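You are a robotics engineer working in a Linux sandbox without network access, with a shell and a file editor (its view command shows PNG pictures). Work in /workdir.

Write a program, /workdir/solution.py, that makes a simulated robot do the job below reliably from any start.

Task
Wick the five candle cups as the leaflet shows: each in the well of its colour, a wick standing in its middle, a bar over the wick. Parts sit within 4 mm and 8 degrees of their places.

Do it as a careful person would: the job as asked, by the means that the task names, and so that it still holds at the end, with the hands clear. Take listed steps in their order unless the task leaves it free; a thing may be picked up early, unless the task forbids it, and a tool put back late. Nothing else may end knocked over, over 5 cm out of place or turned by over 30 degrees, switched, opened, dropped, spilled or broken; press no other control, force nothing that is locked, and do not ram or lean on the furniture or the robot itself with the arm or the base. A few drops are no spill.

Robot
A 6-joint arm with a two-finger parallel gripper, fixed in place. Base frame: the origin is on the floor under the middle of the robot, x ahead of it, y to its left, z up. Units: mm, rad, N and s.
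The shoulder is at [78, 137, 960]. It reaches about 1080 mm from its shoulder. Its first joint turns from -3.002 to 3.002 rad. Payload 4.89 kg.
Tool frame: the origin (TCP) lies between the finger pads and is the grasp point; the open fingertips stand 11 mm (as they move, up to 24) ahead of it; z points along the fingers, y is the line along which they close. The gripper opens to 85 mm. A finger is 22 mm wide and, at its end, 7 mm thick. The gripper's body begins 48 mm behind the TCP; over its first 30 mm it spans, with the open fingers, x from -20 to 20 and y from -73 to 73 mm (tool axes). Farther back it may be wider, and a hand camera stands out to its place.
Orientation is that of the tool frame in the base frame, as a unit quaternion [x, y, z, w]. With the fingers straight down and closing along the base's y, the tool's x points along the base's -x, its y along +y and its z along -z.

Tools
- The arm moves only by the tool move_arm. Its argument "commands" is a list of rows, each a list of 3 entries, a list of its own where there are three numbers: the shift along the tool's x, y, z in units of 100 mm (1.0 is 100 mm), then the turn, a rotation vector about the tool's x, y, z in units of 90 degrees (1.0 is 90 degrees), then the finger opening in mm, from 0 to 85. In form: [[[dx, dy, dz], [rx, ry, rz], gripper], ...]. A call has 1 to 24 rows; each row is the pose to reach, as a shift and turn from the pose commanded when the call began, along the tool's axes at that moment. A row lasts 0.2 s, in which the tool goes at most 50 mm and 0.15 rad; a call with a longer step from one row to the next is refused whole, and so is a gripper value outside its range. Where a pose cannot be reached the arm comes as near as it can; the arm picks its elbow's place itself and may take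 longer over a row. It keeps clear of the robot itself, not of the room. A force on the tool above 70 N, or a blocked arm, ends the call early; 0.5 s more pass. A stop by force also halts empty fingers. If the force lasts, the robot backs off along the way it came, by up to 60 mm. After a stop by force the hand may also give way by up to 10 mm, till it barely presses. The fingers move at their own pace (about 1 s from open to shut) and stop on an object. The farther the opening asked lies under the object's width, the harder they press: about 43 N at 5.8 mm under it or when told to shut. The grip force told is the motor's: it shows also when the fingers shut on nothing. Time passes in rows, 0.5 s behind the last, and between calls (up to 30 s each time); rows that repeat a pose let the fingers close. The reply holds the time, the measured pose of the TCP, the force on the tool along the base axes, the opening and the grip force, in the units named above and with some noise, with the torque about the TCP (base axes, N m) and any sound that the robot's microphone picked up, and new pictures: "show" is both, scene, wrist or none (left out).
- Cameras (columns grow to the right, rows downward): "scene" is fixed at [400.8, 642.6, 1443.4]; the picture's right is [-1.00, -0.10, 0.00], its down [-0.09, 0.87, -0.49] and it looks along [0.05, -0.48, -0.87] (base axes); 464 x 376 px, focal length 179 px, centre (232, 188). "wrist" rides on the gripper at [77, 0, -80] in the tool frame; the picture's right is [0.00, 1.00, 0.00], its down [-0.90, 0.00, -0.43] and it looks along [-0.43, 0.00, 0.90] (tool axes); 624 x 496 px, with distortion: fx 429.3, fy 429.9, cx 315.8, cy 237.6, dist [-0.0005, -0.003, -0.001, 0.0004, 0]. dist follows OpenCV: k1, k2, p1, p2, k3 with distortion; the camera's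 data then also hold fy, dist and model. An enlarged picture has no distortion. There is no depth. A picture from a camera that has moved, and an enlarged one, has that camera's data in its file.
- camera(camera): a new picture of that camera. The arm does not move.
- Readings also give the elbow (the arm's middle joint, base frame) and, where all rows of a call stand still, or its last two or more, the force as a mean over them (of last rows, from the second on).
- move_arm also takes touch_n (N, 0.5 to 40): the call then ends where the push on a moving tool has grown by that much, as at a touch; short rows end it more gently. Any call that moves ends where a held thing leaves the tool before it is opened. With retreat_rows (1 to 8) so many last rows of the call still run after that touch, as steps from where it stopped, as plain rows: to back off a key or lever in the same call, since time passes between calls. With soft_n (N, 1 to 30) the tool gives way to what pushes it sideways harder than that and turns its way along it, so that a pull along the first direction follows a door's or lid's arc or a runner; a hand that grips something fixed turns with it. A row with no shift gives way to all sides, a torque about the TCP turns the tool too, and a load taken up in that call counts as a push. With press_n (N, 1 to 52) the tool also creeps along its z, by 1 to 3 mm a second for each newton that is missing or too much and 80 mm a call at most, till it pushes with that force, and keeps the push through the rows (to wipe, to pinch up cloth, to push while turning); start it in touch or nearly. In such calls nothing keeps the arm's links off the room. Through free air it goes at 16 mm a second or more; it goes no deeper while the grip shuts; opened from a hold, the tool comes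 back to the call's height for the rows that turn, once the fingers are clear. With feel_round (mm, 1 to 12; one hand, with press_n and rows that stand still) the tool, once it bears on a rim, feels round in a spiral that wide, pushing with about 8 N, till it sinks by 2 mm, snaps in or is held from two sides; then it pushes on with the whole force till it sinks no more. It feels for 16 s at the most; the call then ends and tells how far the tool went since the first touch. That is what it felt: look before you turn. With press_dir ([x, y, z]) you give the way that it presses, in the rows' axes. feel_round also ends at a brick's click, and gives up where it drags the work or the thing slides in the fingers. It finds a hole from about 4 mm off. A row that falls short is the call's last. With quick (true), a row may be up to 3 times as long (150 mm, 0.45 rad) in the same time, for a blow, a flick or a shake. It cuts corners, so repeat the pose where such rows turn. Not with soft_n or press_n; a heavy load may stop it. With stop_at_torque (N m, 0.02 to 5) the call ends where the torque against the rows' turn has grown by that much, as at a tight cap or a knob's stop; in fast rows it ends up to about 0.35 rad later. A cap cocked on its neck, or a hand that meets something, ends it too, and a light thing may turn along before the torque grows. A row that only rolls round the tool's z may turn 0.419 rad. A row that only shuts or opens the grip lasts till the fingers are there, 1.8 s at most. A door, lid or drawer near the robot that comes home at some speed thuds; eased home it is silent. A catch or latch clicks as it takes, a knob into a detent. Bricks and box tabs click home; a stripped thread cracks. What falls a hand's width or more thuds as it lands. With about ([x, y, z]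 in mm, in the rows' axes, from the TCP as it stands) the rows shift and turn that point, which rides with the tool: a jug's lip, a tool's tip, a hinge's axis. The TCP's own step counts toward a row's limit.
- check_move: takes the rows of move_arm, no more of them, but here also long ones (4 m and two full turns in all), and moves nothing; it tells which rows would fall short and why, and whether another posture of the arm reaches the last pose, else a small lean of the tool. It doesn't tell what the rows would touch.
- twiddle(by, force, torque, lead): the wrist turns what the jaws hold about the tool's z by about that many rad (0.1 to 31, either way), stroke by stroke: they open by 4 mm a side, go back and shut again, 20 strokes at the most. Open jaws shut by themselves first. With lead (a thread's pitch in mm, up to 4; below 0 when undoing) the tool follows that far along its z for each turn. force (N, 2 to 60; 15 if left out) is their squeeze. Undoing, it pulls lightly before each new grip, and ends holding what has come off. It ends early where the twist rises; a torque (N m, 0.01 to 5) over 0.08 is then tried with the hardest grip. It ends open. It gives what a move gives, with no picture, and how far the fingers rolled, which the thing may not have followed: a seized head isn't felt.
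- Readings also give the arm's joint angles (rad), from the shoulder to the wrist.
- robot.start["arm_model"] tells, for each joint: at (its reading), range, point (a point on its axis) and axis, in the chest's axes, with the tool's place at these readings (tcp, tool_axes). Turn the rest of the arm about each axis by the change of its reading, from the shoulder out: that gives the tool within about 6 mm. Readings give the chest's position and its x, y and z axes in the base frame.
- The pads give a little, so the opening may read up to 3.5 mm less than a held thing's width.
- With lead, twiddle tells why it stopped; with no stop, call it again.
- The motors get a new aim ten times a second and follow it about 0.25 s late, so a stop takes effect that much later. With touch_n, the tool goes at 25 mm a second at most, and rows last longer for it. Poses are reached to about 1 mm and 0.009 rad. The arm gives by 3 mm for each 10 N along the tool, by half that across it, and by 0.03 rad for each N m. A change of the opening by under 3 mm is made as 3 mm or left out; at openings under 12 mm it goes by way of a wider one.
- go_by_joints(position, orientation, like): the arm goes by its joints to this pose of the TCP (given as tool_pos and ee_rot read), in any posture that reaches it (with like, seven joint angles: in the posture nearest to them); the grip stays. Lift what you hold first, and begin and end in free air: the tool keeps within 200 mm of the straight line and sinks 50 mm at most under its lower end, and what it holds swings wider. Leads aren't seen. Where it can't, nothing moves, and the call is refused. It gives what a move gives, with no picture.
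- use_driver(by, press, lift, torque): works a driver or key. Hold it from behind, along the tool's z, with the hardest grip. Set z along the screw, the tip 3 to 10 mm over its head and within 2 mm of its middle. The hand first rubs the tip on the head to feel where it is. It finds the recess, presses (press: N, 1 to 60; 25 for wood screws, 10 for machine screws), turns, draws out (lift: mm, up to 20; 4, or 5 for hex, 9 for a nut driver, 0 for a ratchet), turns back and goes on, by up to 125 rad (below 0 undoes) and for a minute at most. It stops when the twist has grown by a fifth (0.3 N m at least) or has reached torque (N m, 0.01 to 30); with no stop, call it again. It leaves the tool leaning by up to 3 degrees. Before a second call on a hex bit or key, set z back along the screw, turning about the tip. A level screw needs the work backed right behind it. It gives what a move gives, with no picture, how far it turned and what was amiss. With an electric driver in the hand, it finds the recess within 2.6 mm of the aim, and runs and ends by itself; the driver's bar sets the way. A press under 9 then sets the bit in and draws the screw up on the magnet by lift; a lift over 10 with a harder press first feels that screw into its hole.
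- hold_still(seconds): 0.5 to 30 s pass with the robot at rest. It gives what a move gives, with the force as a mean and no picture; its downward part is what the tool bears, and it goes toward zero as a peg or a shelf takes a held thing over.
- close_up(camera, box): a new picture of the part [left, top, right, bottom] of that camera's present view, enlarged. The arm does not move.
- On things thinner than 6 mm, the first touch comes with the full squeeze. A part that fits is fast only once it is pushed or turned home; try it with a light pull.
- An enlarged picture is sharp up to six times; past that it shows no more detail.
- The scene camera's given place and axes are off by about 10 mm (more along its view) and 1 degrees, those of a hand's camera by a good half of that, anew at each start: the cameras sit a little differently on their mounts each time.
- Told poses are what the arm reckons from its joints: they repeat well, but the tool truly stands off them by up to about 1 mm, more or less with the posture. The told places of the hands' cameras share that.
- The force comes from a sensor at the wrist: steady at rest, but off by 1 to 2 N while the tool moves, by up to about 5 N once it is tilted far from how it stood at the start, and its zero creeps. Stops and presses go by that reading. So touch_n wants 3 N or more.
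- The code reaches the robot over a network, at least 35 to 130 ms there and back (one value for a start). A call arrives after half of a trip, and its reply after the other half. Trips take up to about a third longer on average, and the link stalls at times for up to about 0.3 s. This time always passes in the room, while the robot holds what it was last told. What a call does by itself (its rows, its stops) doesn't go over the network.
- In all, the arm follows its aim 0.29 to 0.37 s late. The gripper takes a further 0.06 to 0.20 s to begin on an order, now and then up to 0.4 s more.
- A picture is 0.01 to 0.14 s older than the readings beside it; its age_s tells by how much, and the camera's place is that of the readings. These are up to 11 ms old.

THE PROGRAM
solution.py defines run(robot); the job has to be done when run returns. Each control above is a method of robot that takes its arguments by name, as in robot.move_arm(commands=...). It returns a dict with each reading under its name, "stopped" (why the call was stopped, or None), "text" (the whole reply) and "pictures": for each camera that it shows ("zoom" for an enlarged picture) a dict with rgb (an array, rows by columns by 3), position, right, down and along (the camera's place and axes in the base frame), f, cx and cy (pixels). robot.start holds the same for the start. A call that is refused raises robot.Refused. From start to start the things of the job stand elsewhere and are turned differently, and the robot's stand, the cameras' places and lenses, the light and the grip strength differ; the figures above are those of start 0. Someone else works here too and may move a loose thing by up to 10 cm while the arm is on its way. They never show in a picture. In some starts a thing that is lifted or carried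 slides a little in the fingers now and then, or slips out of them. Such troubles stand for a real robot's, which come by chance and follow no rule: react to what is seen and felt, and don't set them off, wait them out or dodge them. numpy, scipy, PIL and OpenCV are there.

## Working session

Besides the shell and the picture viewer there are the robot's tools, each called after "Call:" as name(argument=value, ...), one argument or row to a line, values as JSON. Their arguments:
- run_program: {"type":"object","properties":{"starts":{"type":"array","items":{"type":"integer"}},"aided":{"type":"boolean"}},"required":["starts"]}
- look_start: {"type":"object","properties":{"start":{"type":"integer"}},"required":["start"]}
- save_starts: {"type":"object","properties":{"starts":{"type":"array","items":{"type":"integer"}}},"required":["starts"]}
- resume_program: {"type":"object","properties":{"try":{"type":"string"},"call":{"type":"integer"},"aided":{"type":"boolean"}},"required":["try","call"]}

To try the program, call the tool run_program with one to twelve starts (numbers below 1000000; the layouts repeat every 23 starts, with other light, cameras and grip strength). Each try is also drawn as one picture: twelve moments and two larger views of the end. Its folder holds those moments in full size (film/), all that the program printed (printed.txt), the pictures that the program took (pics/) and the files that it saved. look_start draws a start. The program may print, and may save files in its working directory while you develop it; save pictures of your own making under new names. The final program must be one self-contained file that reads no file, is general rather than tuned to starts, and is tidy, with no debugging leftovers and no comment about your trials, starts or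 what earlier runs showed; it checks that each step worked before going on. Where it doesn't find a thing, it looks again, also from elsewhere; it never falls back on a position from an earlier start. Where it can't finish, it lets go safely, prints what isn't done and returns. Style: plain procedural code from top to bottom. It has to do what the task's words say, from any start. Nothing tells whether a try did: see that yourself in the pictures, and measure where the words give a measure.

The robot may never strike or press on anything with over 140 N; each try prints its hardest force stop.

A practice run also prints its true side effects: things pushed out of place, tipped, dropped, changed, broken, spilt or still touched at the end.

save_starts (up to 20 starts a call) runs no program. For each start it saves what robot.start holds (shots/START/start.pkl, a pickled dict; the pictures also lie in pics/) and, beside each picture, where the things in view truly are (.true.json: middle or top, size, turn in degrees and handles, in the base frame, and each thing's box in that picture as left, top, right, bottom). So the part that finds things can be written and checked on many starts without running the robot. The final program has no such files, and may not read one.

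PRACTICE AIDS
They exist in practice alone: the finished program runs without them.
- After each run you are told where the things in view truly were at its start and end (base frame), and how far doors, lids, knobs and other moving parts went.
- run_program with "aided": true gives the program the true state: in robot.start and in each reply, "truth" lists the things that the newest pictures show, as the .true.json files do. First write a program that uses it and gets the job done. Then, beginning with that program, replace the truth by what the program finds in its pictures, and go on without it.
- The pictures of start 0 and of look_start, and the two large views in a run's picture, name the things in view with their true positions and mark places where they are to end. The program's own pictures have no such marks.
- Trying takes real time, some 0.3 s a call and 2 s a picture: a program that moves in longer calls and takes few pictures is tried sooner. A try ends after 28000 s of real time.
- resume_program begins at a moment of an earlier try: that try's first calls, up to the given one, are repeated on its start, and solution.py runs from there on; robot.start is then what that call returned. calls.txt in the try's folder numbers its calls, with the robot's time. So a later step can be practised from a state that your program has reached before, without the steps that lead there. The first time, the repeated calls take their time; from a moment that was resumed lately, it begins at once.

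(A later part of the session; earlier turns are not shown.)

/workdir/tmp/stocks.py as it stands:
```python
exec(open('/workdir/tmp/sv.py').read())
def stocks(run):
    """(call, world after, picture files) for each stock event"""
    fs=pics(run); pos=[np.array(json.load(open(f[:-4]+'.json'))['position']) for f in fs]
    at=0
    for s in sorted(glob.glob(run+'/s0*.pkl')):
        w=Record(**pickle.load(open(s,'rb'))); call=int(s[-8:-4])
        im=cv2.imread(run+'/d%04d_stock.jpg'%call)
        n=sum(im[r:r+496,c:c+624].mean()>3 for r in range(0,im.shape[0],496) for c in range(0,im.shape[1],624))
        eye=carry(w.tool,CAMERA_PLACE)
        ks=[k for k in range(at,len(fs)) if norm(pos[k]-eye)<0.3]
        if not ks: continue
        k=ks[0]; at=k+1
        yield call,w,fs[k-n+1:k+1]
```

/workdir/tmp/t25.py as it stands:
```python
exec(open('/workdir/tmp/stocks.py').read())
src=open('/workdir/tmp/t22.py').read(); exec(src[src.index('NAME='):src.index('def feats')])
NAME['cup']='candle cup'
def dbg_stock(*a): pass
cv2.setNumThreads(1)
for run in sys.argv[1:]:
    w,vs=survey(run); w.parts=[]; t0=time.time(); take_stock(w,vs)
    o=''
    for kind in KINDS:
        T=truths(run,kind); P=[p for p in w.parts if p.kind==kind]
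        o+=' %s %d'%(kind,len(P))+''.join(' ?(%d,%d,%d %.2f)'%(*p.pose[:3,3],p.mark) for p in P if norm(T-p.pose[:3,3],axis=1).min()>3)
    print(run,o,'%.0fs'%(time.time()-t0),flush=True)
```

```bash
cd /workdir && cat src/e_plan.py src/f_look.py
```

```text
# ---------------------------------------------------------------- choosing how to take and set down a part

def grip(base, tip, pitch, width, cost, skew=0):
    """Holds in a part's frame: the fingertips' middle at `tip`, the hand pitched about the closing line.

    A skewed hold comes down rolled about the part's x; the closing fingers then turn the part true.
    """
    pose = base @ shift(*tip) @ pointing_down(0, pitch) @ shift(0, 0, -fingertip(width))
    return [Record(pose=pose, approach=turn(X, skew) @ pose, width=width, opening=min(width + play, 85),
                   cost=cost + extra) for play, extra in ((18, 0), (9, 6))]


def bar_grips(pitch, sine, cosine):
    """Holds by the ends, across the width and across the thickness."""
    holds, pointing, sideways = [], -np.array([sine, 0, cosine]), np.array([-cosine, 0, sine])
    for (overlap, cost), x in itertools.product(((8.5, 4), (6.5, 10)), (0, 6, -6)):
        depth = overlap - 8 * abs(sine) - 6 * abs(cosine)
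        holds += grip(turn(Z, 90), depth * pointing + x * sideways, pitch, 66, cost + abs(x))
    for x in (0, 16, -16) if abs(pitch) <= 45 else ():
        tip = np.array((x, 0, (-2.5 if pitch else -0.8) + 11 * abs(sine)))
        holds += grip(np.eye(4), tip, pitch, 16, abs(x) / 3)
        for sign in (1, -1):
            holds += grip(np.eye(4), tip - Z, pitch, 16, 15 + abs(x) / 3, skew=15 * sign)
            holds += grip(np.eye(4), tip - 2 * Z, pitch, 16, 25 + abs(x) / 3, skew=30 * sign)
            holds += grip(shift(0, 0, 2) @ turn(X, 90 * sign), tip, pitch, 8, 15 + abs(x) / 3)
    return holds


@lru_cache(maxsize=None)
def grips(kind):
    holds = []
    for pitch in (0, 15, -15, 25, -25, 35, -35, 45, -45, 60, -60, 90, -90, 120, -120, 135, -135, 150, -150, 180):
        sine, cosine = np.sin(np.radians(pitch)), np.cos(np.radians(pitch))
        if kind == "bar":
            holds += bar_grips(pitch, sine, cosine)
        if kind == "cup":
            holds += grip(np.eye(4), (-10 * sine, 0, 3.5 * cosine), pitch, 52, 0)
        if kind == "wick" and abs(pitch) <= 35:
            holds += grip(np.eye(4), 25 * Z, pitch, 3.5, 0)
        if kind == "wick" and -90 <= pitch <= -25:
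            holds += grip(np.eye(4), (4.3 - 11 * cosine, 0, -2), pitch, 3.5, 10)
    return sorted(holds, key=lambda hold: hold.cost + (lean(hold.pose) / 15) ** 2)


def turned(kind, pose):
    """The poses that look the same as this one."""
    return [pose @ turn(Z, yaw) for yaw in range(0, 360, 180 if kind == "bar" else 10)]


def easiest(world, bodies, poses, hand, hold, bound):
    """Among (cost, pose) of a part, the one that is easiest for the hand at `hand` in the part's frame."""
    options = []
    for extra, pose in poses:
        tool = pose @ hand
        cost = extra + (lean(tool) / 10) ** 2
        if cost < bound and lean(tool) < 67 and abs(tool[2, 1]) < 0.65:
            spare = min(reach_left(world, tool), reach_left(world, backed_off(tool, 125)))
            roll = roll_of(world, tool)
            if spare > 8 and abs(roll) < ROLL_LIMIT:
                options.append((cost + max(0, 40 - spare) / 5 + 0.6 * abs(roll + 0.5), len(options), pose))
    best = bound, None
    for cost, _, pose in sorted(options):
        tight = 0
        for height, gap in ((0, hold.opening), (0, hold.width), (25, hold.opening), (55, hold.opening)):
            if cost + tight < best[0]:
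                tight = max(tight, crowding(world, bodies, backed_off(pose @ hand, height), gap))
        if cost + tight < best[0]:
            best = cost + tight, pose
    return best


def seat(world, kind, well):
    """Where a part of this kind belongs at a well."""
    if kind == "cup":
        return world.jig @ shift(*WELLS[well]) @ shift(0, 0, 27.5 - WELL_DEPTH)
    cup = seat(world, "cup", well)
    return cup @ shift(0, 0, CUP_FLOOR + 12.5) if kind == "wick" else cup @ shift(0, 0, 29.5) @ turn(Z, 90)


def sits_rightly(kind, pose, place):
    skew = angle(pose[:3, 0], place[:3, 0]) if kind == "bar" else 0
    return (distance(pose, place) < (6 if kind == "cup" else 3.5)
            and angle(pose[:3, 2], Z) < 6 and min(skew, 180 - skew) < 6)


def seated(world, kind, well):
    """The part that sits rightly at this well, or None."""
    place = seat(world, kind, well)
    for part in world.parts:
        if part.kind == kind and part.colour in (None, well) and sits_rightly(kind, part.pose, place):
            return part
    return None


def resting(world, kind, spot, attitude):
    """The pose of a part in this attitude a little above a spot on the board."""
    pose = world.board @ shift(*spot) @ attitude
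    return shift(0, 0, world.board[2, 3] - extent(kind, pose)[0] + (4 if kind == "bar" else 1)) @ pose


def free_spot(world, part):
    """The spot on the board that is farthest from all else, where a part can be set down for a new hold."""
    spots, bodies = grid(range(-240, 121, 30), (-85, -55, -25), [0]), obstacles(world, part)
    points = carry(world.board, spots + 15 * Z)
    free = np.min([gap_to(body, points) for body in bodies], axis=0)
    return spots[np.argmax(np.minimum(free, 130) - 0.03 * norm(points - part.pose[:3, 3], axis=1))]


def destinations(world, part, well):
    """Where a part may be brought, the best first: to its seat, upright on the board, lying on the board.

    Each is given as the well (or None), the poses with their costs, and the solids around them.
    """
    kind = part.kind
    if well is not None:
        place, under = seat(world, kind, well), [seated(world, other, well) for other in KINDS[:KINDS.index(kind)]]
        rim = [solid(seat(world, "cup", well), (0, 0, 27.5), 26, wall=3.7, margin=0.3, comfort=0)] if under else []
        yield (well, [(0, pose) for pose in turned(kind, place)],
               close_to(obstacles(world, part, *under), place[:3, 3], 380) + rim)
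    spot = free_spot(world, part)
    bodies = close_to(obstacles(world, part), carry(world.board, spot), 380)
    tilts = [(0, turn(X, 0))] + {"bar": [(6, turn(X, 25)), (6, turn(X, -25))],
                                 "cup": [(12, turn(Y, 15)), (12, turn(Y, -15))], "wick": []}[kind]
    headings = (90, 270, 60, 120, 240, 300, 0, 180) if kind == "bar" else range(0, 360, 30)
    yield None, [(cost, resting(world, kind, spot, turn(Z, yaw) @ tilt))
                 for cost, tilt in tilts for yaw in headings], bodies
    over = {"bar": [turn(Z, 90) @ turn(X, 90), turn(Z, 90) @ turn(X, -90)],
            "cup": [turn(Y, 90), turn(Y, -90)], "wick": [turn(Y, 96), turn(Y, -96)]}[kind]
    yield None, [(0, resting(world, kind, spot, turn(Z, yaw) @ lying)) for lying in over for yaw in (0, 180)], bodies


def plan_pick(world, part, well):
    """The easiest hold that brings a part to a well, or else to where it is easier to take; or None."""
    here = close_to(obstacles(world, part), part.pose[:3, 3], 380)
    start = part.pose if part.kind == "bar" else about_axis(part.pose[:3, 3], part.pose[:3, 2])
    starts = [(0, pose) for pose in turned(part.kind, start)]
    for target, goals, there in destinations(world, part, well):
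        best = Record(cost=150, hold=None)
        for hold in grips(part.kind):
            put_cost, goal = easiest(world, there, goals, hold.pose, hold, best.cost - hold.cost)
            if goal is not None:
                cost, pose = easiest(world, here, starts, hold.approach, hold, best.cost - hold.cost - put_cost)
                if pose is not None:
                    best = Record(cost=hold.cost + put_cost + cost, hold=hold, tool=pose @ hold.approach,
                                  goal=goal, well=target)
        if best.hold:
            return best
    return None


def plan_put(world, well):
    """The well (or None) and the pose to bring the held part to, as it now sits in the hand."""
    for target, goals, there in destinations(world, world.held, well):
        _, goal = easiest(world, there, goals, inv(world.in_hand), world.hold, 150)
        if goal is not None:
            return target, goal
    return None, None

# ---------------------------------------------------------------- looking around

# Places on the board to look at (x, y), each with the hand's yaw and pitch.
SURVEY = [(-290, -20, 150, 0), (-330, -90, 125, 0), (-330, -70, 80, 10), (-250, -80, 100, 20),
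          (-130, -150, 125, 10), (-30, -100, 75, 20), (90, -240, 50, 10), (180, -200, 110, 10),
          (270, -150, 60, 10), (300, 40, 35, 0), (350, 100, 60, 0), (330, 80, 90, 0), (300, -10, 125, 0)]
WIDER_SURVEY = [(420, 100, 60, 0), (450, -40, 100, 0), (430, -150, 40, 0), (300, -280, 70, 10), (150, -280, 30, 10),
                (0, -280, 100, 10), (-150, -260, 60, 10), (-320, -220, 130, 10), (-400, -60, 120, 0),
                (-360, 100, 100, 0), (-280, 90, 135, 0), (-100, 20, 60, 0), (120, 0, 110, 0), (260, 120, 70, 0)]
JIG_VIEWS = [(-70, 100, 130, 0), (70, 100, 125, 0), (70, 100, 50, 0), (-70, 100, 55, 0)]


def hide_held(world, view):
    """Mark the pixels that the held part covers."""
    if world.held and world.held.kind != "wick":
        pixels = project(view, carry(view.tool @ world.in_hand, EDGES[world.held.kind][:, :3]))
        cover = cv2.fillConvexPoly(np.zeros_like(view.free), cv2.convexHull(np.int32(pixels)), 1)
        view.free = view.free & (1 - cv2.dilate(cover, np.ones((7, 7), np.uint8)))


def look(world, places, away=350, height=10):
    """Views of places on the board, past what is held; the hand leans out where it can't reach otherwise."""
    views, sight = [], CAMERA_PLACE + CAMERA_AXES @ (0.35 * away if world.held else 0, 0, away)
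    if not world.held:
        world.opening = 85
    for x, y, yaw, pitch in places:
        target = shift(*carry(world.board, (x, y, height)))
        for leaning in range(pitch, -45, -10):
            tool = target @ pointing_down(yaw, leaning) @ shift(*-sight)
            if (reach_left(world, tool) > 20 and abs(roll_of(world, tool)) < ROLL_LIMIT
                    and crowding(world, surroundings(world), tool, 85) < np.inf):
                try:
                    views.append(travel(world, aloft(world, tool), picture=True))
                    hide_held(world, views[-1])
                except Trouble as trouble:
                    print(f"Leaving out a view: {trouble}")
                    back_off(world)
                break
    return views


def refit(world, views, kind, pose, *ignored, least=1):
    """A part's pose in these views, close to the one expected, and its score."""
    views = screened(views, obstacles(world, *ignored), pose[:3, 3])
    guesses = [pose] + [pose @ turn(X, roll) for roll in (10, -10) if kind == "bar"]
    offsets = grid(span(4, 1), span(4, 1), [0] if len(views) == 1 else [-2, 0, 2])
    slack = (3, 3, 0.2 if len(views) == 1 else 3, 0.1, 0.1, 0.1)
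    return settled(world, views, kind, *best_fit(views, kind, guesses, offsets, 1.5, least=least, slack=slack), least)


def tipped(wick, degrees, yaw=0):
    """A wick's pose, tipped about its tab toward this heading in its own frame."""
    return wick @ shift(0, 0, -40) @ turn(Z, yaw) @ turn(Y, degrees) @ turn(Z, -yaw) @ shift(0, 0, 40)


def refit_in_cup(world, views, cup, *ignored):
    """The pose and the score of a wick in a cup at this pose: upright, unless a leaning one fits better."""
    upright = shift(*cup[:3, 3] + (CUP_FLOOR + 12.5) * Z)
    views, offsets = screened(views, obstacles(world, *ignored), upright[:3, 3]), grid(span(2, 1), span(2, 1), [0])
    standing = best_fit(views, "wick", [upright], offsets, 1.5, slack=TIED)
    guesses = [shift(0, 0, tilt / 6) @ tipped(upright, tilt, yaw)
               for tilt in (3, 6, 9) for yaw in range(0, 360, 30)]
    leaning = best_fit(views, "wick", guesses, offsets, 1.5, tries=6, slack=(2, 2, 0.1, 0.05, 0.05, 0.05))
    log('     in cup: standing %.2f leaning %.2f tilt %.0f' % (standing[1], leaning[1], angle(leaning[0][:3, 2], Z))) #D
    return leaning if leaning[1] > standing[1] + 0.1 else standing


def update_jig(world, views):
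    """Follow the jig, with what it bears, if it has been moved."""
    views = screened(views_of(views, world.jig[:3, 3]), obstacles(world)[1:], world.jig[:3, 3], 200)
    if len(views) < 2 or score(views, "jig", world.jig, least=2) > 0.4:
        return
    guesses = [world.jig @ turn(Z, yaw) for yaw in span(20, 2)]
    pose, mark = best_fit(views, "jig", guesses, grid(span(110, 5), span(110, 5), [0]), 3, least=2, slack=FLAT)
    log('JIG', pose[:3, 3], mark) #D
    if mark > 0.45:
        for part in world.parts:
            if ground(world, part.pose[:3, 3]) == world.jig[2, 3]:
                part.pose = pose @ inv(world.jig) @ part.pose
        world.jig = pose


def judge(world, views, part):
    """A known part's pose and score in these views; None if they don't show enough of its place.

    A wick under a bar doesn't show well in any.
    """
    near = views_of(views, part.pose[:3, 3])
    showing = [view for view in screened(near, obstacles(world, part), part.pose[:3, 3])
               if agreement(view, part.kind, part.pose) is not None]
    if len(showing) < 2 or (part.kind == "wick" and is_covered(world, part)):
        return None
    return refit(world, near, part.kind, part.pose, part, least=2)


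def take_stock(world, views, well=None):
    """Bring the list of parts up to date; those in their seats only at a well that the views were taken of."""
    update_jig(world, views)
    for kind in KINDS:
        elsewhere = [seated(world, kind, other) for other in ALL_WELLS if other != well]
        for part in [part for part in world.parts if part.kind == kind and not among(part, elsewhere)]:
            seen = judge(world, views, part)
            if seen:
                log('stock', kind, part.pose[:3, 3], '->', seen[0][:3, 3], 'tilt %.1f mark %.2f' % (angle(seen[0][:3, 2], Z), seen[1])) #D
                part.pose, part.mark = seen
                if part.mark < ACCEPT[kind]:
                    forget(world, part)
        if sum(part.kind == kind and part.failures < 3 for part in world.parts + [world.held] if part) < len(WELLS):
            add_parts(world, views, kind)
    dbg_stock(world, views) #D


def sides_of(world, point, *sides):
    """Places for views of a point; each side is a yaw, counted from the way the arm reaches, and a pitch."""
    x, y, _ = carry(inv(world.board), point)
    return [(x, y, heading(point - world.shoulder) + yaw, pitch) for yaw, pitch in sides]


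def inspect(world, well):
    """Take stock of a well from close by, in views that show the floor of its cup."""
    log('INSPECT', well) #D
    places = sides_of(world, seat(world, "cup", well)[:3, 3], (-60, 10), (0, 10), (60, 10))
    take_stock(world, look(world, places, away=230, height=55), well)


def in_doubt(world, views, well):
    """Whether these views speak against a part that is thought to sit rightly at a well."""
    for part in filter(None, [seated(world, kind, well) for kind in KINDS]):
        seen = judge(world, views, part)
        log('  well', well, part.kind, seen and (seen[0][:3, 3] - seat(world, part.kind, well)[:3, 3], 'tilt %.1f mark %.2f' % (angle(seen[0][:3, 2], Z), seen[1]))) #D
        if seen and (seen[1] < 0.55 or not sits_rightly(part.kind, seen[0], seat(world, part.kind, well))):
            return True
    return False


def look_around(world, point):
    """Take stock of what lies around a point, and of the wells near it."""
    views = look(world, sides_of(world, point, (-40, 0), (0, 10), (40, 0)))
    take_stock(world, views)
    for well in ALL_WELLS:
        apart = level_distance(shift(*point), seat(world, "cup", well))
        if apart < 40 or (apart < 120 and in_doubt(world, views, well)):
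            inspect(world, well)


def look_at_jig(world):
    """Check that all that has been seated is still in its place."""
    views = look(world, JIG_VIEWS, away=290, height=70)
    take_stock(world, views)
    for well in ALL_WELLS:
        if in_doubt(world, views, well):
            inspect(world, well)


def find_workplace(world):
    """Find the jig, the board and the parts, and how the camera sits on the hand; tells whether it did."""
    world.opening = 85
    for x, y in ((170, 480), (400, 420), (-60, 480), (170, 600), (170, 330)):
        tool = shift(*world.shoulder + (x, y, 150)) @ pointing_down(90, 5)
        first = move_freely(world, swing(world, world.tool, tool), picture=True)
        jig = spot_jig(first)
        if jig is None:
            continue
        world.jig, world.board = jig, facing_robot(jig) @ shift(0, -100, -JIG_SIZE[2])
        views = [first] + look(world, [(0, 60, 30, 0), (0, 60, 150, 0)])
        world.mount, world.jig = calibrate(views, jig)
        if score(views, "jig", world.jig) < 0.5:
            world.mount = np.eye(4)
            continue
        world.board = find_board(views, world.jig)
        views += look(world, SURVEY)
        world.mount, world.jig = calibrate(views, world.jig)
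        world.board = find_board(views, world.jig)
        world.colours = label_colours(views, world.jig)
        log('jig', world.jig[:3, 3], heading(world.jig[:3, 0]), 'board', world.board[:3, 3], heading(world.board[:3, 0]), 'mount', world.mount[:3, 3]) #D
        take_stock(world, views)
        return True
    return False
```

```bash
cd /workdir && cat src/g_job.py src/z_debug.py
```

```text
# ---------------------------------------------------------------- taking and setting down

# How far over its seat a part is held for the look before it goes in, and how far over it begins to go in.
LOOK_HEIGHT = {"cup": 58, "wick": 66, "bar": 52}
ENTRY_HEIGHT = {"cup": WELL_DEPTH, "wick": 48, "bar": CUP_FLOOR + 25}
MOST_FAILURES = 7


def aside(world, tool, way):
    """The pose, shifted level along the fingers' closing line: toward the robot, or below 0 away from it."""
    side = unit(tool[:3, 1] * (1, 1, 0))
    return shift(*side * way * np.copysign(1, side @ (world.shoulder - tool[:3, 3]))) @ tool


def pick(world, part, well):
    """Take a part, with a hold that suits its way to the well; gives the well, or None if none does."""
    for _ in range(3):
        plan = plan_pick(world, part, well)
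        if plan is None:
            raise Trouble(f"no way to hold a {part.kind}")
        log('pick', part.kind, part.pose[:3, 3], 'tilt %d -> well' % angle(part.pose[:3, 2], Z), well, plan.well, 'cost %d grip %d/%d lean %d' % (plan.cost, plan.hold.width, plan.hold.opening, lean(plan.tool))) #D
        world.opening = plan.hold.opening
        rise = extent(part.kind, part.pose)[1] + 16 - underside(world, plan.tool)
        if part.kind == "bar" and part.pose[2, 3] > world.jig[2, 3] + 30:
            rise += 25
        view = travel(world, backed_off(plan.tool, rise), picture=True)
        pose, mark = refit(world, [view], part.kind, part.pose, part)
        dbg(world, 'pick', view, part.kind, pose, mark, part.pose) #D
        if mark < ACCEPT[part.kind]:
            raise Trouble(f"a {part.kind} isn't where it was")
        change = twist_of(inv(part.pose) @ pose)
        tool, part.pose = pose @ inv(part.pose) @ plan.tool, pose
        if norm(change[:3]) < 2.5 and norm(change[3:]) < 0.1:
            break
    missed = feel_down(world, [backed_off(tool, rise - 6), tool], 4)
    if missed > 2.5:
        raise Trouble(f"the fingers met something on their way to a {part.kind}")
    if world.reply["stopped"]:
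        move(world, [shift(0, 0, 1) @ world.tool])
    set_opening(world, plan.hold.width - 7)
    log('  grip missed %.1f gap %.1f force %.0f' % (missed, world.gap, world.reply["grasp_force"]), world.reply["stopped"]) #D
    if not holds(world, plan.hold.width):
        set_opening(world, plan.hold.opening)
        raise Trouble(f"the fingers didn't close on a {part.kind}")
    forget(world, part)
    error = (inv(world.tool) @ tool)[:3, 3]
    world.held, world.hold, world.in_hand = part, plan.hold, shift(error[0], 0, error[2]) @ inv(plan.hold.pose)
    return plan.well


def find_held(world, view):
    """The held part's pose in the tool's frame, or None; it may have slid or swung between the pads."""
    kind, expected = world.held.kind, view.tool @ world.in_hand
    pivot, axes = view.tool @ shift(0, 0, fingertip(world.gap) - 7), view.tool[:3, :3].T
    pose = fit([view], kind, expected, slack=(1, 1, 0.3, 0.02, 0.02, 0.02) if kind == "wick" else LOOSE)
    mark = score([view], kind, pose) if kind == "wick" and distance(pose, expected) < 1.5 else 0
    for pitches, reach, enough, lead in (((0,), 4, 1, 0.04), (span(48, 6), 14, 0.6, 0.12)):
        if mark < enough:
            guesses = [pivot @ turn(Y, pitch) @ inv(pivot) @ expected for pitch in pitches]
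            found = best_fit([view], kind, guesses, grid(span(reach, 1), [0], span(reach, 1)) @ axes, 2,
                             slack=(2, 2, 2, 0.05, 0.05, 0.05))
            if found[1] > mark + lead:
                pose, mark = found
    dbg(world, 'hold', view, kind, pose, mark, expected) #D
    return inv(view.tool) @ pose if mark > 0.42 else None


def measure_entry(world, view, well):
    """Where the held part has to go in at a well, and where it has to end: two level shifts from its seat."""
    kind = world.held.kind
    hide_held(world, view)
    place = seat(world, kind, well)
    if kind == "cup":
        views = screened([view], obstacles(world)[1:], place[:3, 3], 200)
        jig, mark = best_fit(views, "jig", [world.jig], grid(span(4, 1), span(4, 1), [0]), 1.5, slack=FLAT)
        entry = end = carry(jig, WELLS[well])
        dbg(world, 'jig', views[0], 'jig', jig, mark, world.jig) #D
    else:
        views = screened([view], obstacles(world, seated(world, "cup", well)), place[:3, 3])
        cup, mark = best_fit(views, "cup", [seat(world, "cup", well)], grid(span(4, 1), span(4, 1), [0]), 1.5,
                             slack=FLAT)
        dbg(world, 'target', views[0], 'cup', cup, mark, seat(world, "cup", well)) #D
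        entry = end = cup[:3, 3]
    if kind == "bar":
        wick, wick_mark = refit_in_cup(world, [view], cup, seated(world, "wick", well))
        dbg(world, 'target', view, 'wick', wick, wick_mark, seated(world, "wick", well).pose) #D
        entry, mark = carry(wick, 40 * Z), min(mark, wick_mark)
    if mark < 0.35:
        raise Trouble(f"the place for the {kind} isn't as it was")
    return [shift(*(point - place[:3, 3])[:2], 0) for point in (entry, end)]


def insert(world, view, well, goal):
    """Lower the held part into its seat, and tell whether it got there.

    A wick comes down tipped and a little short, and then slides until the tab's low edge meets the wall
    of the recess in the cup's floor.
    """
    kind, hand = world.held.kind, inv(world.in_hand)
    entry, end = [offset @ goal @ shift(-1.7 if kind == "wick" else 0, 0, 0) @ hand
                  for offset in measure_entry(world, view, well)]
    above, near = [shift(0, 0, height) @ entry for height in (LOOK_HEIGHT[kind] - 4, ENTRY_HEIGHT[kind] + 10)]
    move_freely(world, [above, above, near], step=25)
    path = [shift(0, 0, ENTRY_HEIGHT[kind] - 8) @ entry, shift(0, 0, -3) @ end]
    missed = feel_down(world, path, 8 if kind == "cup" else 3) - 3
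    log('  put missed %.1f' % missed, 'off', (world.tool[:3, 3] - path[-1][:3, 3])[:2], 'force', world.reply['force'], short(world.reply["stopped"])) #D
    if missed > (5 if kind == "wick" else 2.5):
        move_freely(world, [shift(0, 0, LOOK_HEIGHT[kind] - missed) @ world.tool], step=20)
        return False
    if kind == "wick":
        home = shift(*3.7 * goal[:2, 0], missed) @ end
        move(world, [home, home], step=1.5, touch_n=4)
        log('  slid off', (world.tool[:3, 3] - home[:3, 3]), 'force', world.reply['force'], short(world.reply["stopped"])) #D
    return True


def check_seat(world, part, well):
    """Rise and tell whether the part sits rightly, from one side and if in doubt from the other too.

    A bar has to have its wick through it; a wick that doesn't show there is no longer counted on.
    """
    above, views = backed_off(aloft(world, world.tool), 12), []
    path, wick = [backed_off(world.tool, 8), above, above], seated(world, "wick", well)
    for way in (35, -35):
        views.append(move_freely(world, path + [aside(world, above, way)], step=30, picture=True))
        path, place, threaded = [], seat(world, part.kind, well), True
        if part.kind == "wick":
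            part.pose, mark = refit_in_cup(world, views, seat(world, "cup", well), part)
        else:
            part.pose, mark = refit(world, views, part.kind, place, part)
        dbg(world, 'left', views[-1], part.kind, part.pose, mark, place) #D
        if part.kind == "bar":
            threaded = max(refit_in_cup(world, [view], seat(world, "cup", well), wick)[1] for view in views) > 0.5
        if threaded and mark > ACCEPT[part.kind] and seated(world, part.kind, well):
            return True
    if not threaded:
        forget(world, wick)
    return False


def put(world, well):
    """Set the held part into its seat at a well, or else onto the board, and see how it came to rest."""
    part, kind = world.held, world.held.kind
    for attempt in range(8):
        target, goal = plan_put(world, well if attempt < 5 else None)
        if goal is None:
            raise Trouble(f"no way to set down the {kind}")
        if kind == "wick" and target is not None:
            goal = tipped(goal, 8)
        hover = shift(0, 0, 40 if target is None else LOOK_HEIGHT[kind]) @ goal @ inv(world.in_hand)
        view = travel(world, aside(world, hover, 32 if kind == "bar" and target is not None else 0), picture=True)
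        if not holds(world, world.hold.width):
            raise Trouble(f"the {kind} has slipped out")
        thought, seen = world.in_hand, find_held(world, view)
        if seen is not None:
            world.in_hand, change = seen, twist_of(inv(thought) @ seen)
            if (norm(change[:3]) > 3.5 or norm(change[3:]) > 0.09) and attempt < 7:
                continue
        if target is None:
            feel_down(world, [shift(0, 0, -12) @ goal @ inv(world.in_hand)], 3)
            break
        if seen is None:
            well = None
        elif insert(world, view, target, goal):
            break
        elif attempt >= 2:
            raise Trouble(f"the {kind} doesn't go in")
    part.pose = world.tool @ world.in_hand
    let_go(world)
    world.parts.append(part)
    if target is None or not check_seat(world, part, target):
        part.failures += 1
        move_freely(world, [backed_off(world.tool, 8)], step=30)
        look_around(world, part.pose[:3, 3])


# ---------------------------------------------------------------- the job

def open_wells(world, kind):
    """The wells that are ready for a part of this kind and don't have it yet, the farthest first."""
    before = KINDS[:KINDS.index(kind)]
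    wells = [well for well in ALL_WELLS
             if not seated(world, kind, well) and all(seated(world, other, well) for other in before)]
    return sorted(wells, key=lambda well: carry(inv(world.board) @ world.jig, WELLS[well])[0])


def strays(world, kind, well):
    """The parts at a well that are in the way of one of this kind, the uppermost kind first."""
    return [part for other in KINDS[KINDS.index(kind):][::-1] for part in world.parts
            if part.kind == other and level_distance(part.pose, seat(world, "cup", well)) < 34]


def next_move(world, kind):
    """The part to take next and its well (None: out of the way), or None if there is nothing to be done.

    Parts that gave no trouble go first; among them the high-lying ones, which may rest on others.
    """
    done, choices = [seated(world, kind, well) for well in ALL_WELLS], []
    loose = [part for part in world.parts if part.kind == kind and not among(part, done)]
    for rank, well in enumerate(open_wells(world, kind)):
        suited = [part for part in loose if part.colour in (None, well)]
        for part in strays(world, kind, well)[:1] or suited:
            cost = part.failures + is_covered(world, part), rank, distance(part.pose, world.jig) - 10 * part.pose[2, 3]
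            if part.failures < MOST_FAILURES:
                choices.append((cost, part, well if among(part, suited) else None))
    return min(choices, key=lambda choice: choice[0])[1:] if choices else None


def carry_out(world, part, well):
    """Take a part and bring it to a well or out of the way; after a trouble, look and go on."""
    for attempt in range(5):
        try:
            if not world.held:
                well = pick(world, part, well)
            ready = attempt < 2 and well in open_wells(world, part.kind) and not strays(world, part.kind, well)
            put(world, well if ready else None)
        except Trouble as trouble:
            print(f"Looking again: {trouble}")
            log('TROUBLE', world.tool[:3, 3], trouble) #D
            part.failures += 1
            place = world.tool if world.held or world.reply["stopped"] else part.pose
            back_off(world)
            look_around(world, place[:3, 3])
        if not world.held:
            return
    raise Trouble(f"the {part.kind} can't be set down")


def undone(world):
    return [(kind, well) for kind in KINDS for well in ALL_WELLS if not seated(world, kind, well)]


def do_step(world, kind):
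    """Give every well that is ready for it a part of this kind, and check the result."""
    searches = iter((SURVEY + JIG_VIEWS, WIDER_SURVEY, SURVEY + JIG_VIEWS))
    for _ in range(25):
        if not open_wells(world, kind):
            break
        chosen = next_move(world, kind)
        if chosen:
            carry_out(world, *chosen)
            continue
        places = next(searches, None)
        if places is None:
            break
        take_stock(world, look(world, places))
        for well in ALL_WELLS:
            if open_wells(world, kind) and not next_move(world, kind):
                inspect(world, well)
    look_at_jig(world)


def do_job(world):
    """Do the steps in their order; go back to an earlier one if its result doesn't hold."""
    rounds = dict.fromkeys(KINDS, 0)
    while True:
        due = [kind for kind in KINDS if open_wells(world, kind) and rounds[kind] < 3]
        if not due:
            return
        rounds[due[0]] += 1
        do_step(world, due[0])


def withdraw(world):
    """Set down what is still held, and raise the open hand clear of everything."""
    if world.held:
        spot = carry(world.board, free_spot(world, world.held))
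        over = aloft(world, shift(*(spot - (world.tool @ world.in_hand)[:3, 3])[:2], 0) @ world.tool)
        move(world, [aloft(world, world.tool), over])
        feel_down(world, [shift(0, 0, spot[2] - underside(world, world.tool)) @ world.tool], 3)
        let_go(world)
    move(world, [backed_off(aloft(world, world.tool), 40)], step=25)


def run(robot):
    start = robot.start
    world = Record(robot=robot, offset=np.zeros(3), mount=np.eye(4), opening=85, parts=[], held=None,
                   camera_place=told_place(start),
                   shoulder=np.add(start["chest position"], start["arm_model"]["point"][0]))
    take_reply(world, start)
    dbg_begin(world) #D
    if not find_workplace(world):
        print("Not done: the jig wasn't found.")
        return
    try:
        do_job(world)
    except (Trouble, robot.Refused) as trouble:
        print(f"Stopped: {trouble}")
    withdraw(world)
    for kind, well in undone(world):
        print(f"Not done: the {kind} at well {well + 1}.")
    dbg_end(world) #D

import pickle, time
np.set_printoptions(precision=1, suppress=True, linewidth=200)
CAP = 900
DBG = Record(world=None, n=0, file=None, calls=0)
NAMES = {'cup': 'candle cup', 'wick': 'tabbed wick', 'bar': 'centring bar', 'jig': 'pouring jig'}
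def short(s): return None if s is None else s[:40]
def log(*a, quiet=False):
    if DBG.world is None: return
    print('%4d %5.0fs' % (DBG.calls, DBG.world.reply['t']), *a, file=DBG.file, flush=True)
def dbg_begin(world):
    DBG.world = world; DBG.file = open('log.txt', 'w'); robot = world.robot
    class Counting:
        def __getattr__(self, name):
            f = getattr(robot, name)
            if name in ('start', 'Refused'): return f
            def g(*a, **k):
                DBG.calls += 1
                if world.reply['t'] > CAP: log('CAP'); raise SystemError('cap')
                r = f(*a, **k)
                if r.get('stopped') and 'as much as was asked' not in r['stopped']: log('STOP', r['stopped'], r['tool_pos'], r['finger_gap'])
                return r
            return g
    world.robot = Counting()
def truth_err(world, kind, pose):
    T = [t for t in world.reply.get('truth') or [] if t['name'] == NAMES[kind]]
    if not T: return ''
    t = min(T, key=lambda t: norm(pose[:3, 3] - t['centre']))
    return 'vs truth %s tilt %.0f/%s' % (pose[:3, 3] - t['centre'], angle(pose[:3, 2], Z), t.get('tilt'))
def picture_of(view, items):
    im = np.uint8(np.clip(view.rgb, 0, 255))[:, :, ::-1].copy(); im[view.free == 0] = im[view.free == 0] // 4 * 3
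    for kind, pose, colour in items:
        for u in drawn(view, kind, pose)[1]:
            if abs(u).max() < 2000: cv2.circle(im, tuple(np.int32(u * 16)), 12, colour, -1, cv2.LINE_AA, 4)
    return im
def keep(view):
    d = dict(vars(view)); d['rgb'] = cv2.imencode('.png', DBG.world.reply['pictures']['wrist']['rgb'])[1]; d['pic'] = {k: v for k, v in DBG.world.reply['pictures']['wrist'].items() if k != 'rgb'}; d['mount'] = DBG.world.mount; d['free'] = cv2.imencode('.png', view.free)[1]; d['spread'] = {}; d['place'] = DBG.world.camera_place; d.pop('tensor'); return d
def dbg(world, name, view, kind, pose, mark, before):
    ch = twist_of(inv(before) @ pose)
    log('   ', name, kind, 'mark %.2f' % mark, 'd', pose[:3, 3] - before[:3, 3], 'rot', np.degrees(ch[3:]), truth_err(world, kind, pose))
    cv2.imwrite('d%04d_%s_%s.jpg' % (DBG.calls, name, kind), picture_of(view, [(kind, pose, (0, 0, 255))]))
    pickle.dump(dict(view=keep(view), kind=kind, pose=pose, before=before, truth=world.reply.get('truth'), jig=world.jig), open('d%04d_%s_%s.pkl' % (DBG.calls, name, kind), 'wb'))
def dbg_stock(world, views):
    log('parts:', ' '.join('%s%s(%d,%d,%d t%d %.2f)' % (p.kind[0], '' if p.colour is None else p.colour, *p.pose[:3, 3], angle(p.pose[:3, 2], Z), p.mark) for p in world.parts))
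    ims = [picture_of(v, [(p.kind, p.pose, (0, 0, 255)) for p in world.parts]) for v in views]
    while len(ims) % 3: ims.append(0 * ims[0])
    cv2.imwrite('d%04d_stock.jpg' % DBG.calls, np.vstack([np.hstack(ims[k:k + 3]) for k in range(0, len(ims), 3)]))
    dbg_state(world)
def dbg_state(world):
    pickle.dump({k: v for k, v in vars(world).items() if k not in ('robot', 'reply')}, open('s%04d.pkl' % DBG.calls, 'wb'))
def dbg_end(world):
    log('END undone', undone(world), 'cpu %.0f' % time.process_time(), 'MB', __import__('resource').getrusage(0).ru_maxrss // 1024); print('end t=%.0f' % world.reply['t'], 'undone', undone(world))
```

```bash
cd /workdir && ls runs && timeout 560 python tmp/t25.py runs/010_* runs/011_*
```

```text
002_start1
004_start0
005_start6
006_start6
007_start0
007_start1
007_start12
007_start14
007_start17
007_start20
008_start2
009_start2
009_start3
010_start1
010_start12
010_start14
010_start2
010_start20
010_start4
011_start10
011_start23
011_start26
011_start29
011_start37
011_start5
011_start7
011_start9
012_start11
012_start13
012_start15
012_start16
012_start18
012_start19
012_start21
012_start22
012_start40
012_start8
runs/010_start1  cup 5 wick 5 bar 5 24s
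runs/010_start12  cup 5 wick 5 bar 5 22s
runs/010_start14  cup 5 wick 5 bar 5 21s
runs/010_start2  cup 5 wick 5 bar 5 22s
runs/010_start20  cup 5 wick 5 bar 5 19s
runs/010_start4  cup 3 wick 5 bar 5 17s
runs/011_start10  cup 5 wick 5 bar 5 19s
runs/011_start23  cup 5 wick 5 bar 5 20s
runs/011_start26  cup 5 wick 5 ?(296,388,779 0.72) bar 5 21s
runs/011_start29  cup 5 wick 4 bar 5 22s
runs/011_start37  cup 5 wick 5 bar 5 21s
runs/011_start5  cup 5 wick 5 ?(416,536,789 0.83) ?(476,511,789 0.80) ?(310,390,780 0.74) bar 5 22s
runs/011_start7  cup 5 wick 5 ?(655,456,789 0.85) ?(595,456,789 0.84) ?(625,511,789 0.79) ?(565,511,789 0.76) bar 5 ?(646,745,750 0.72) 20s
runs/011_start9  cup 5 wick 5 bar 5 22s
```

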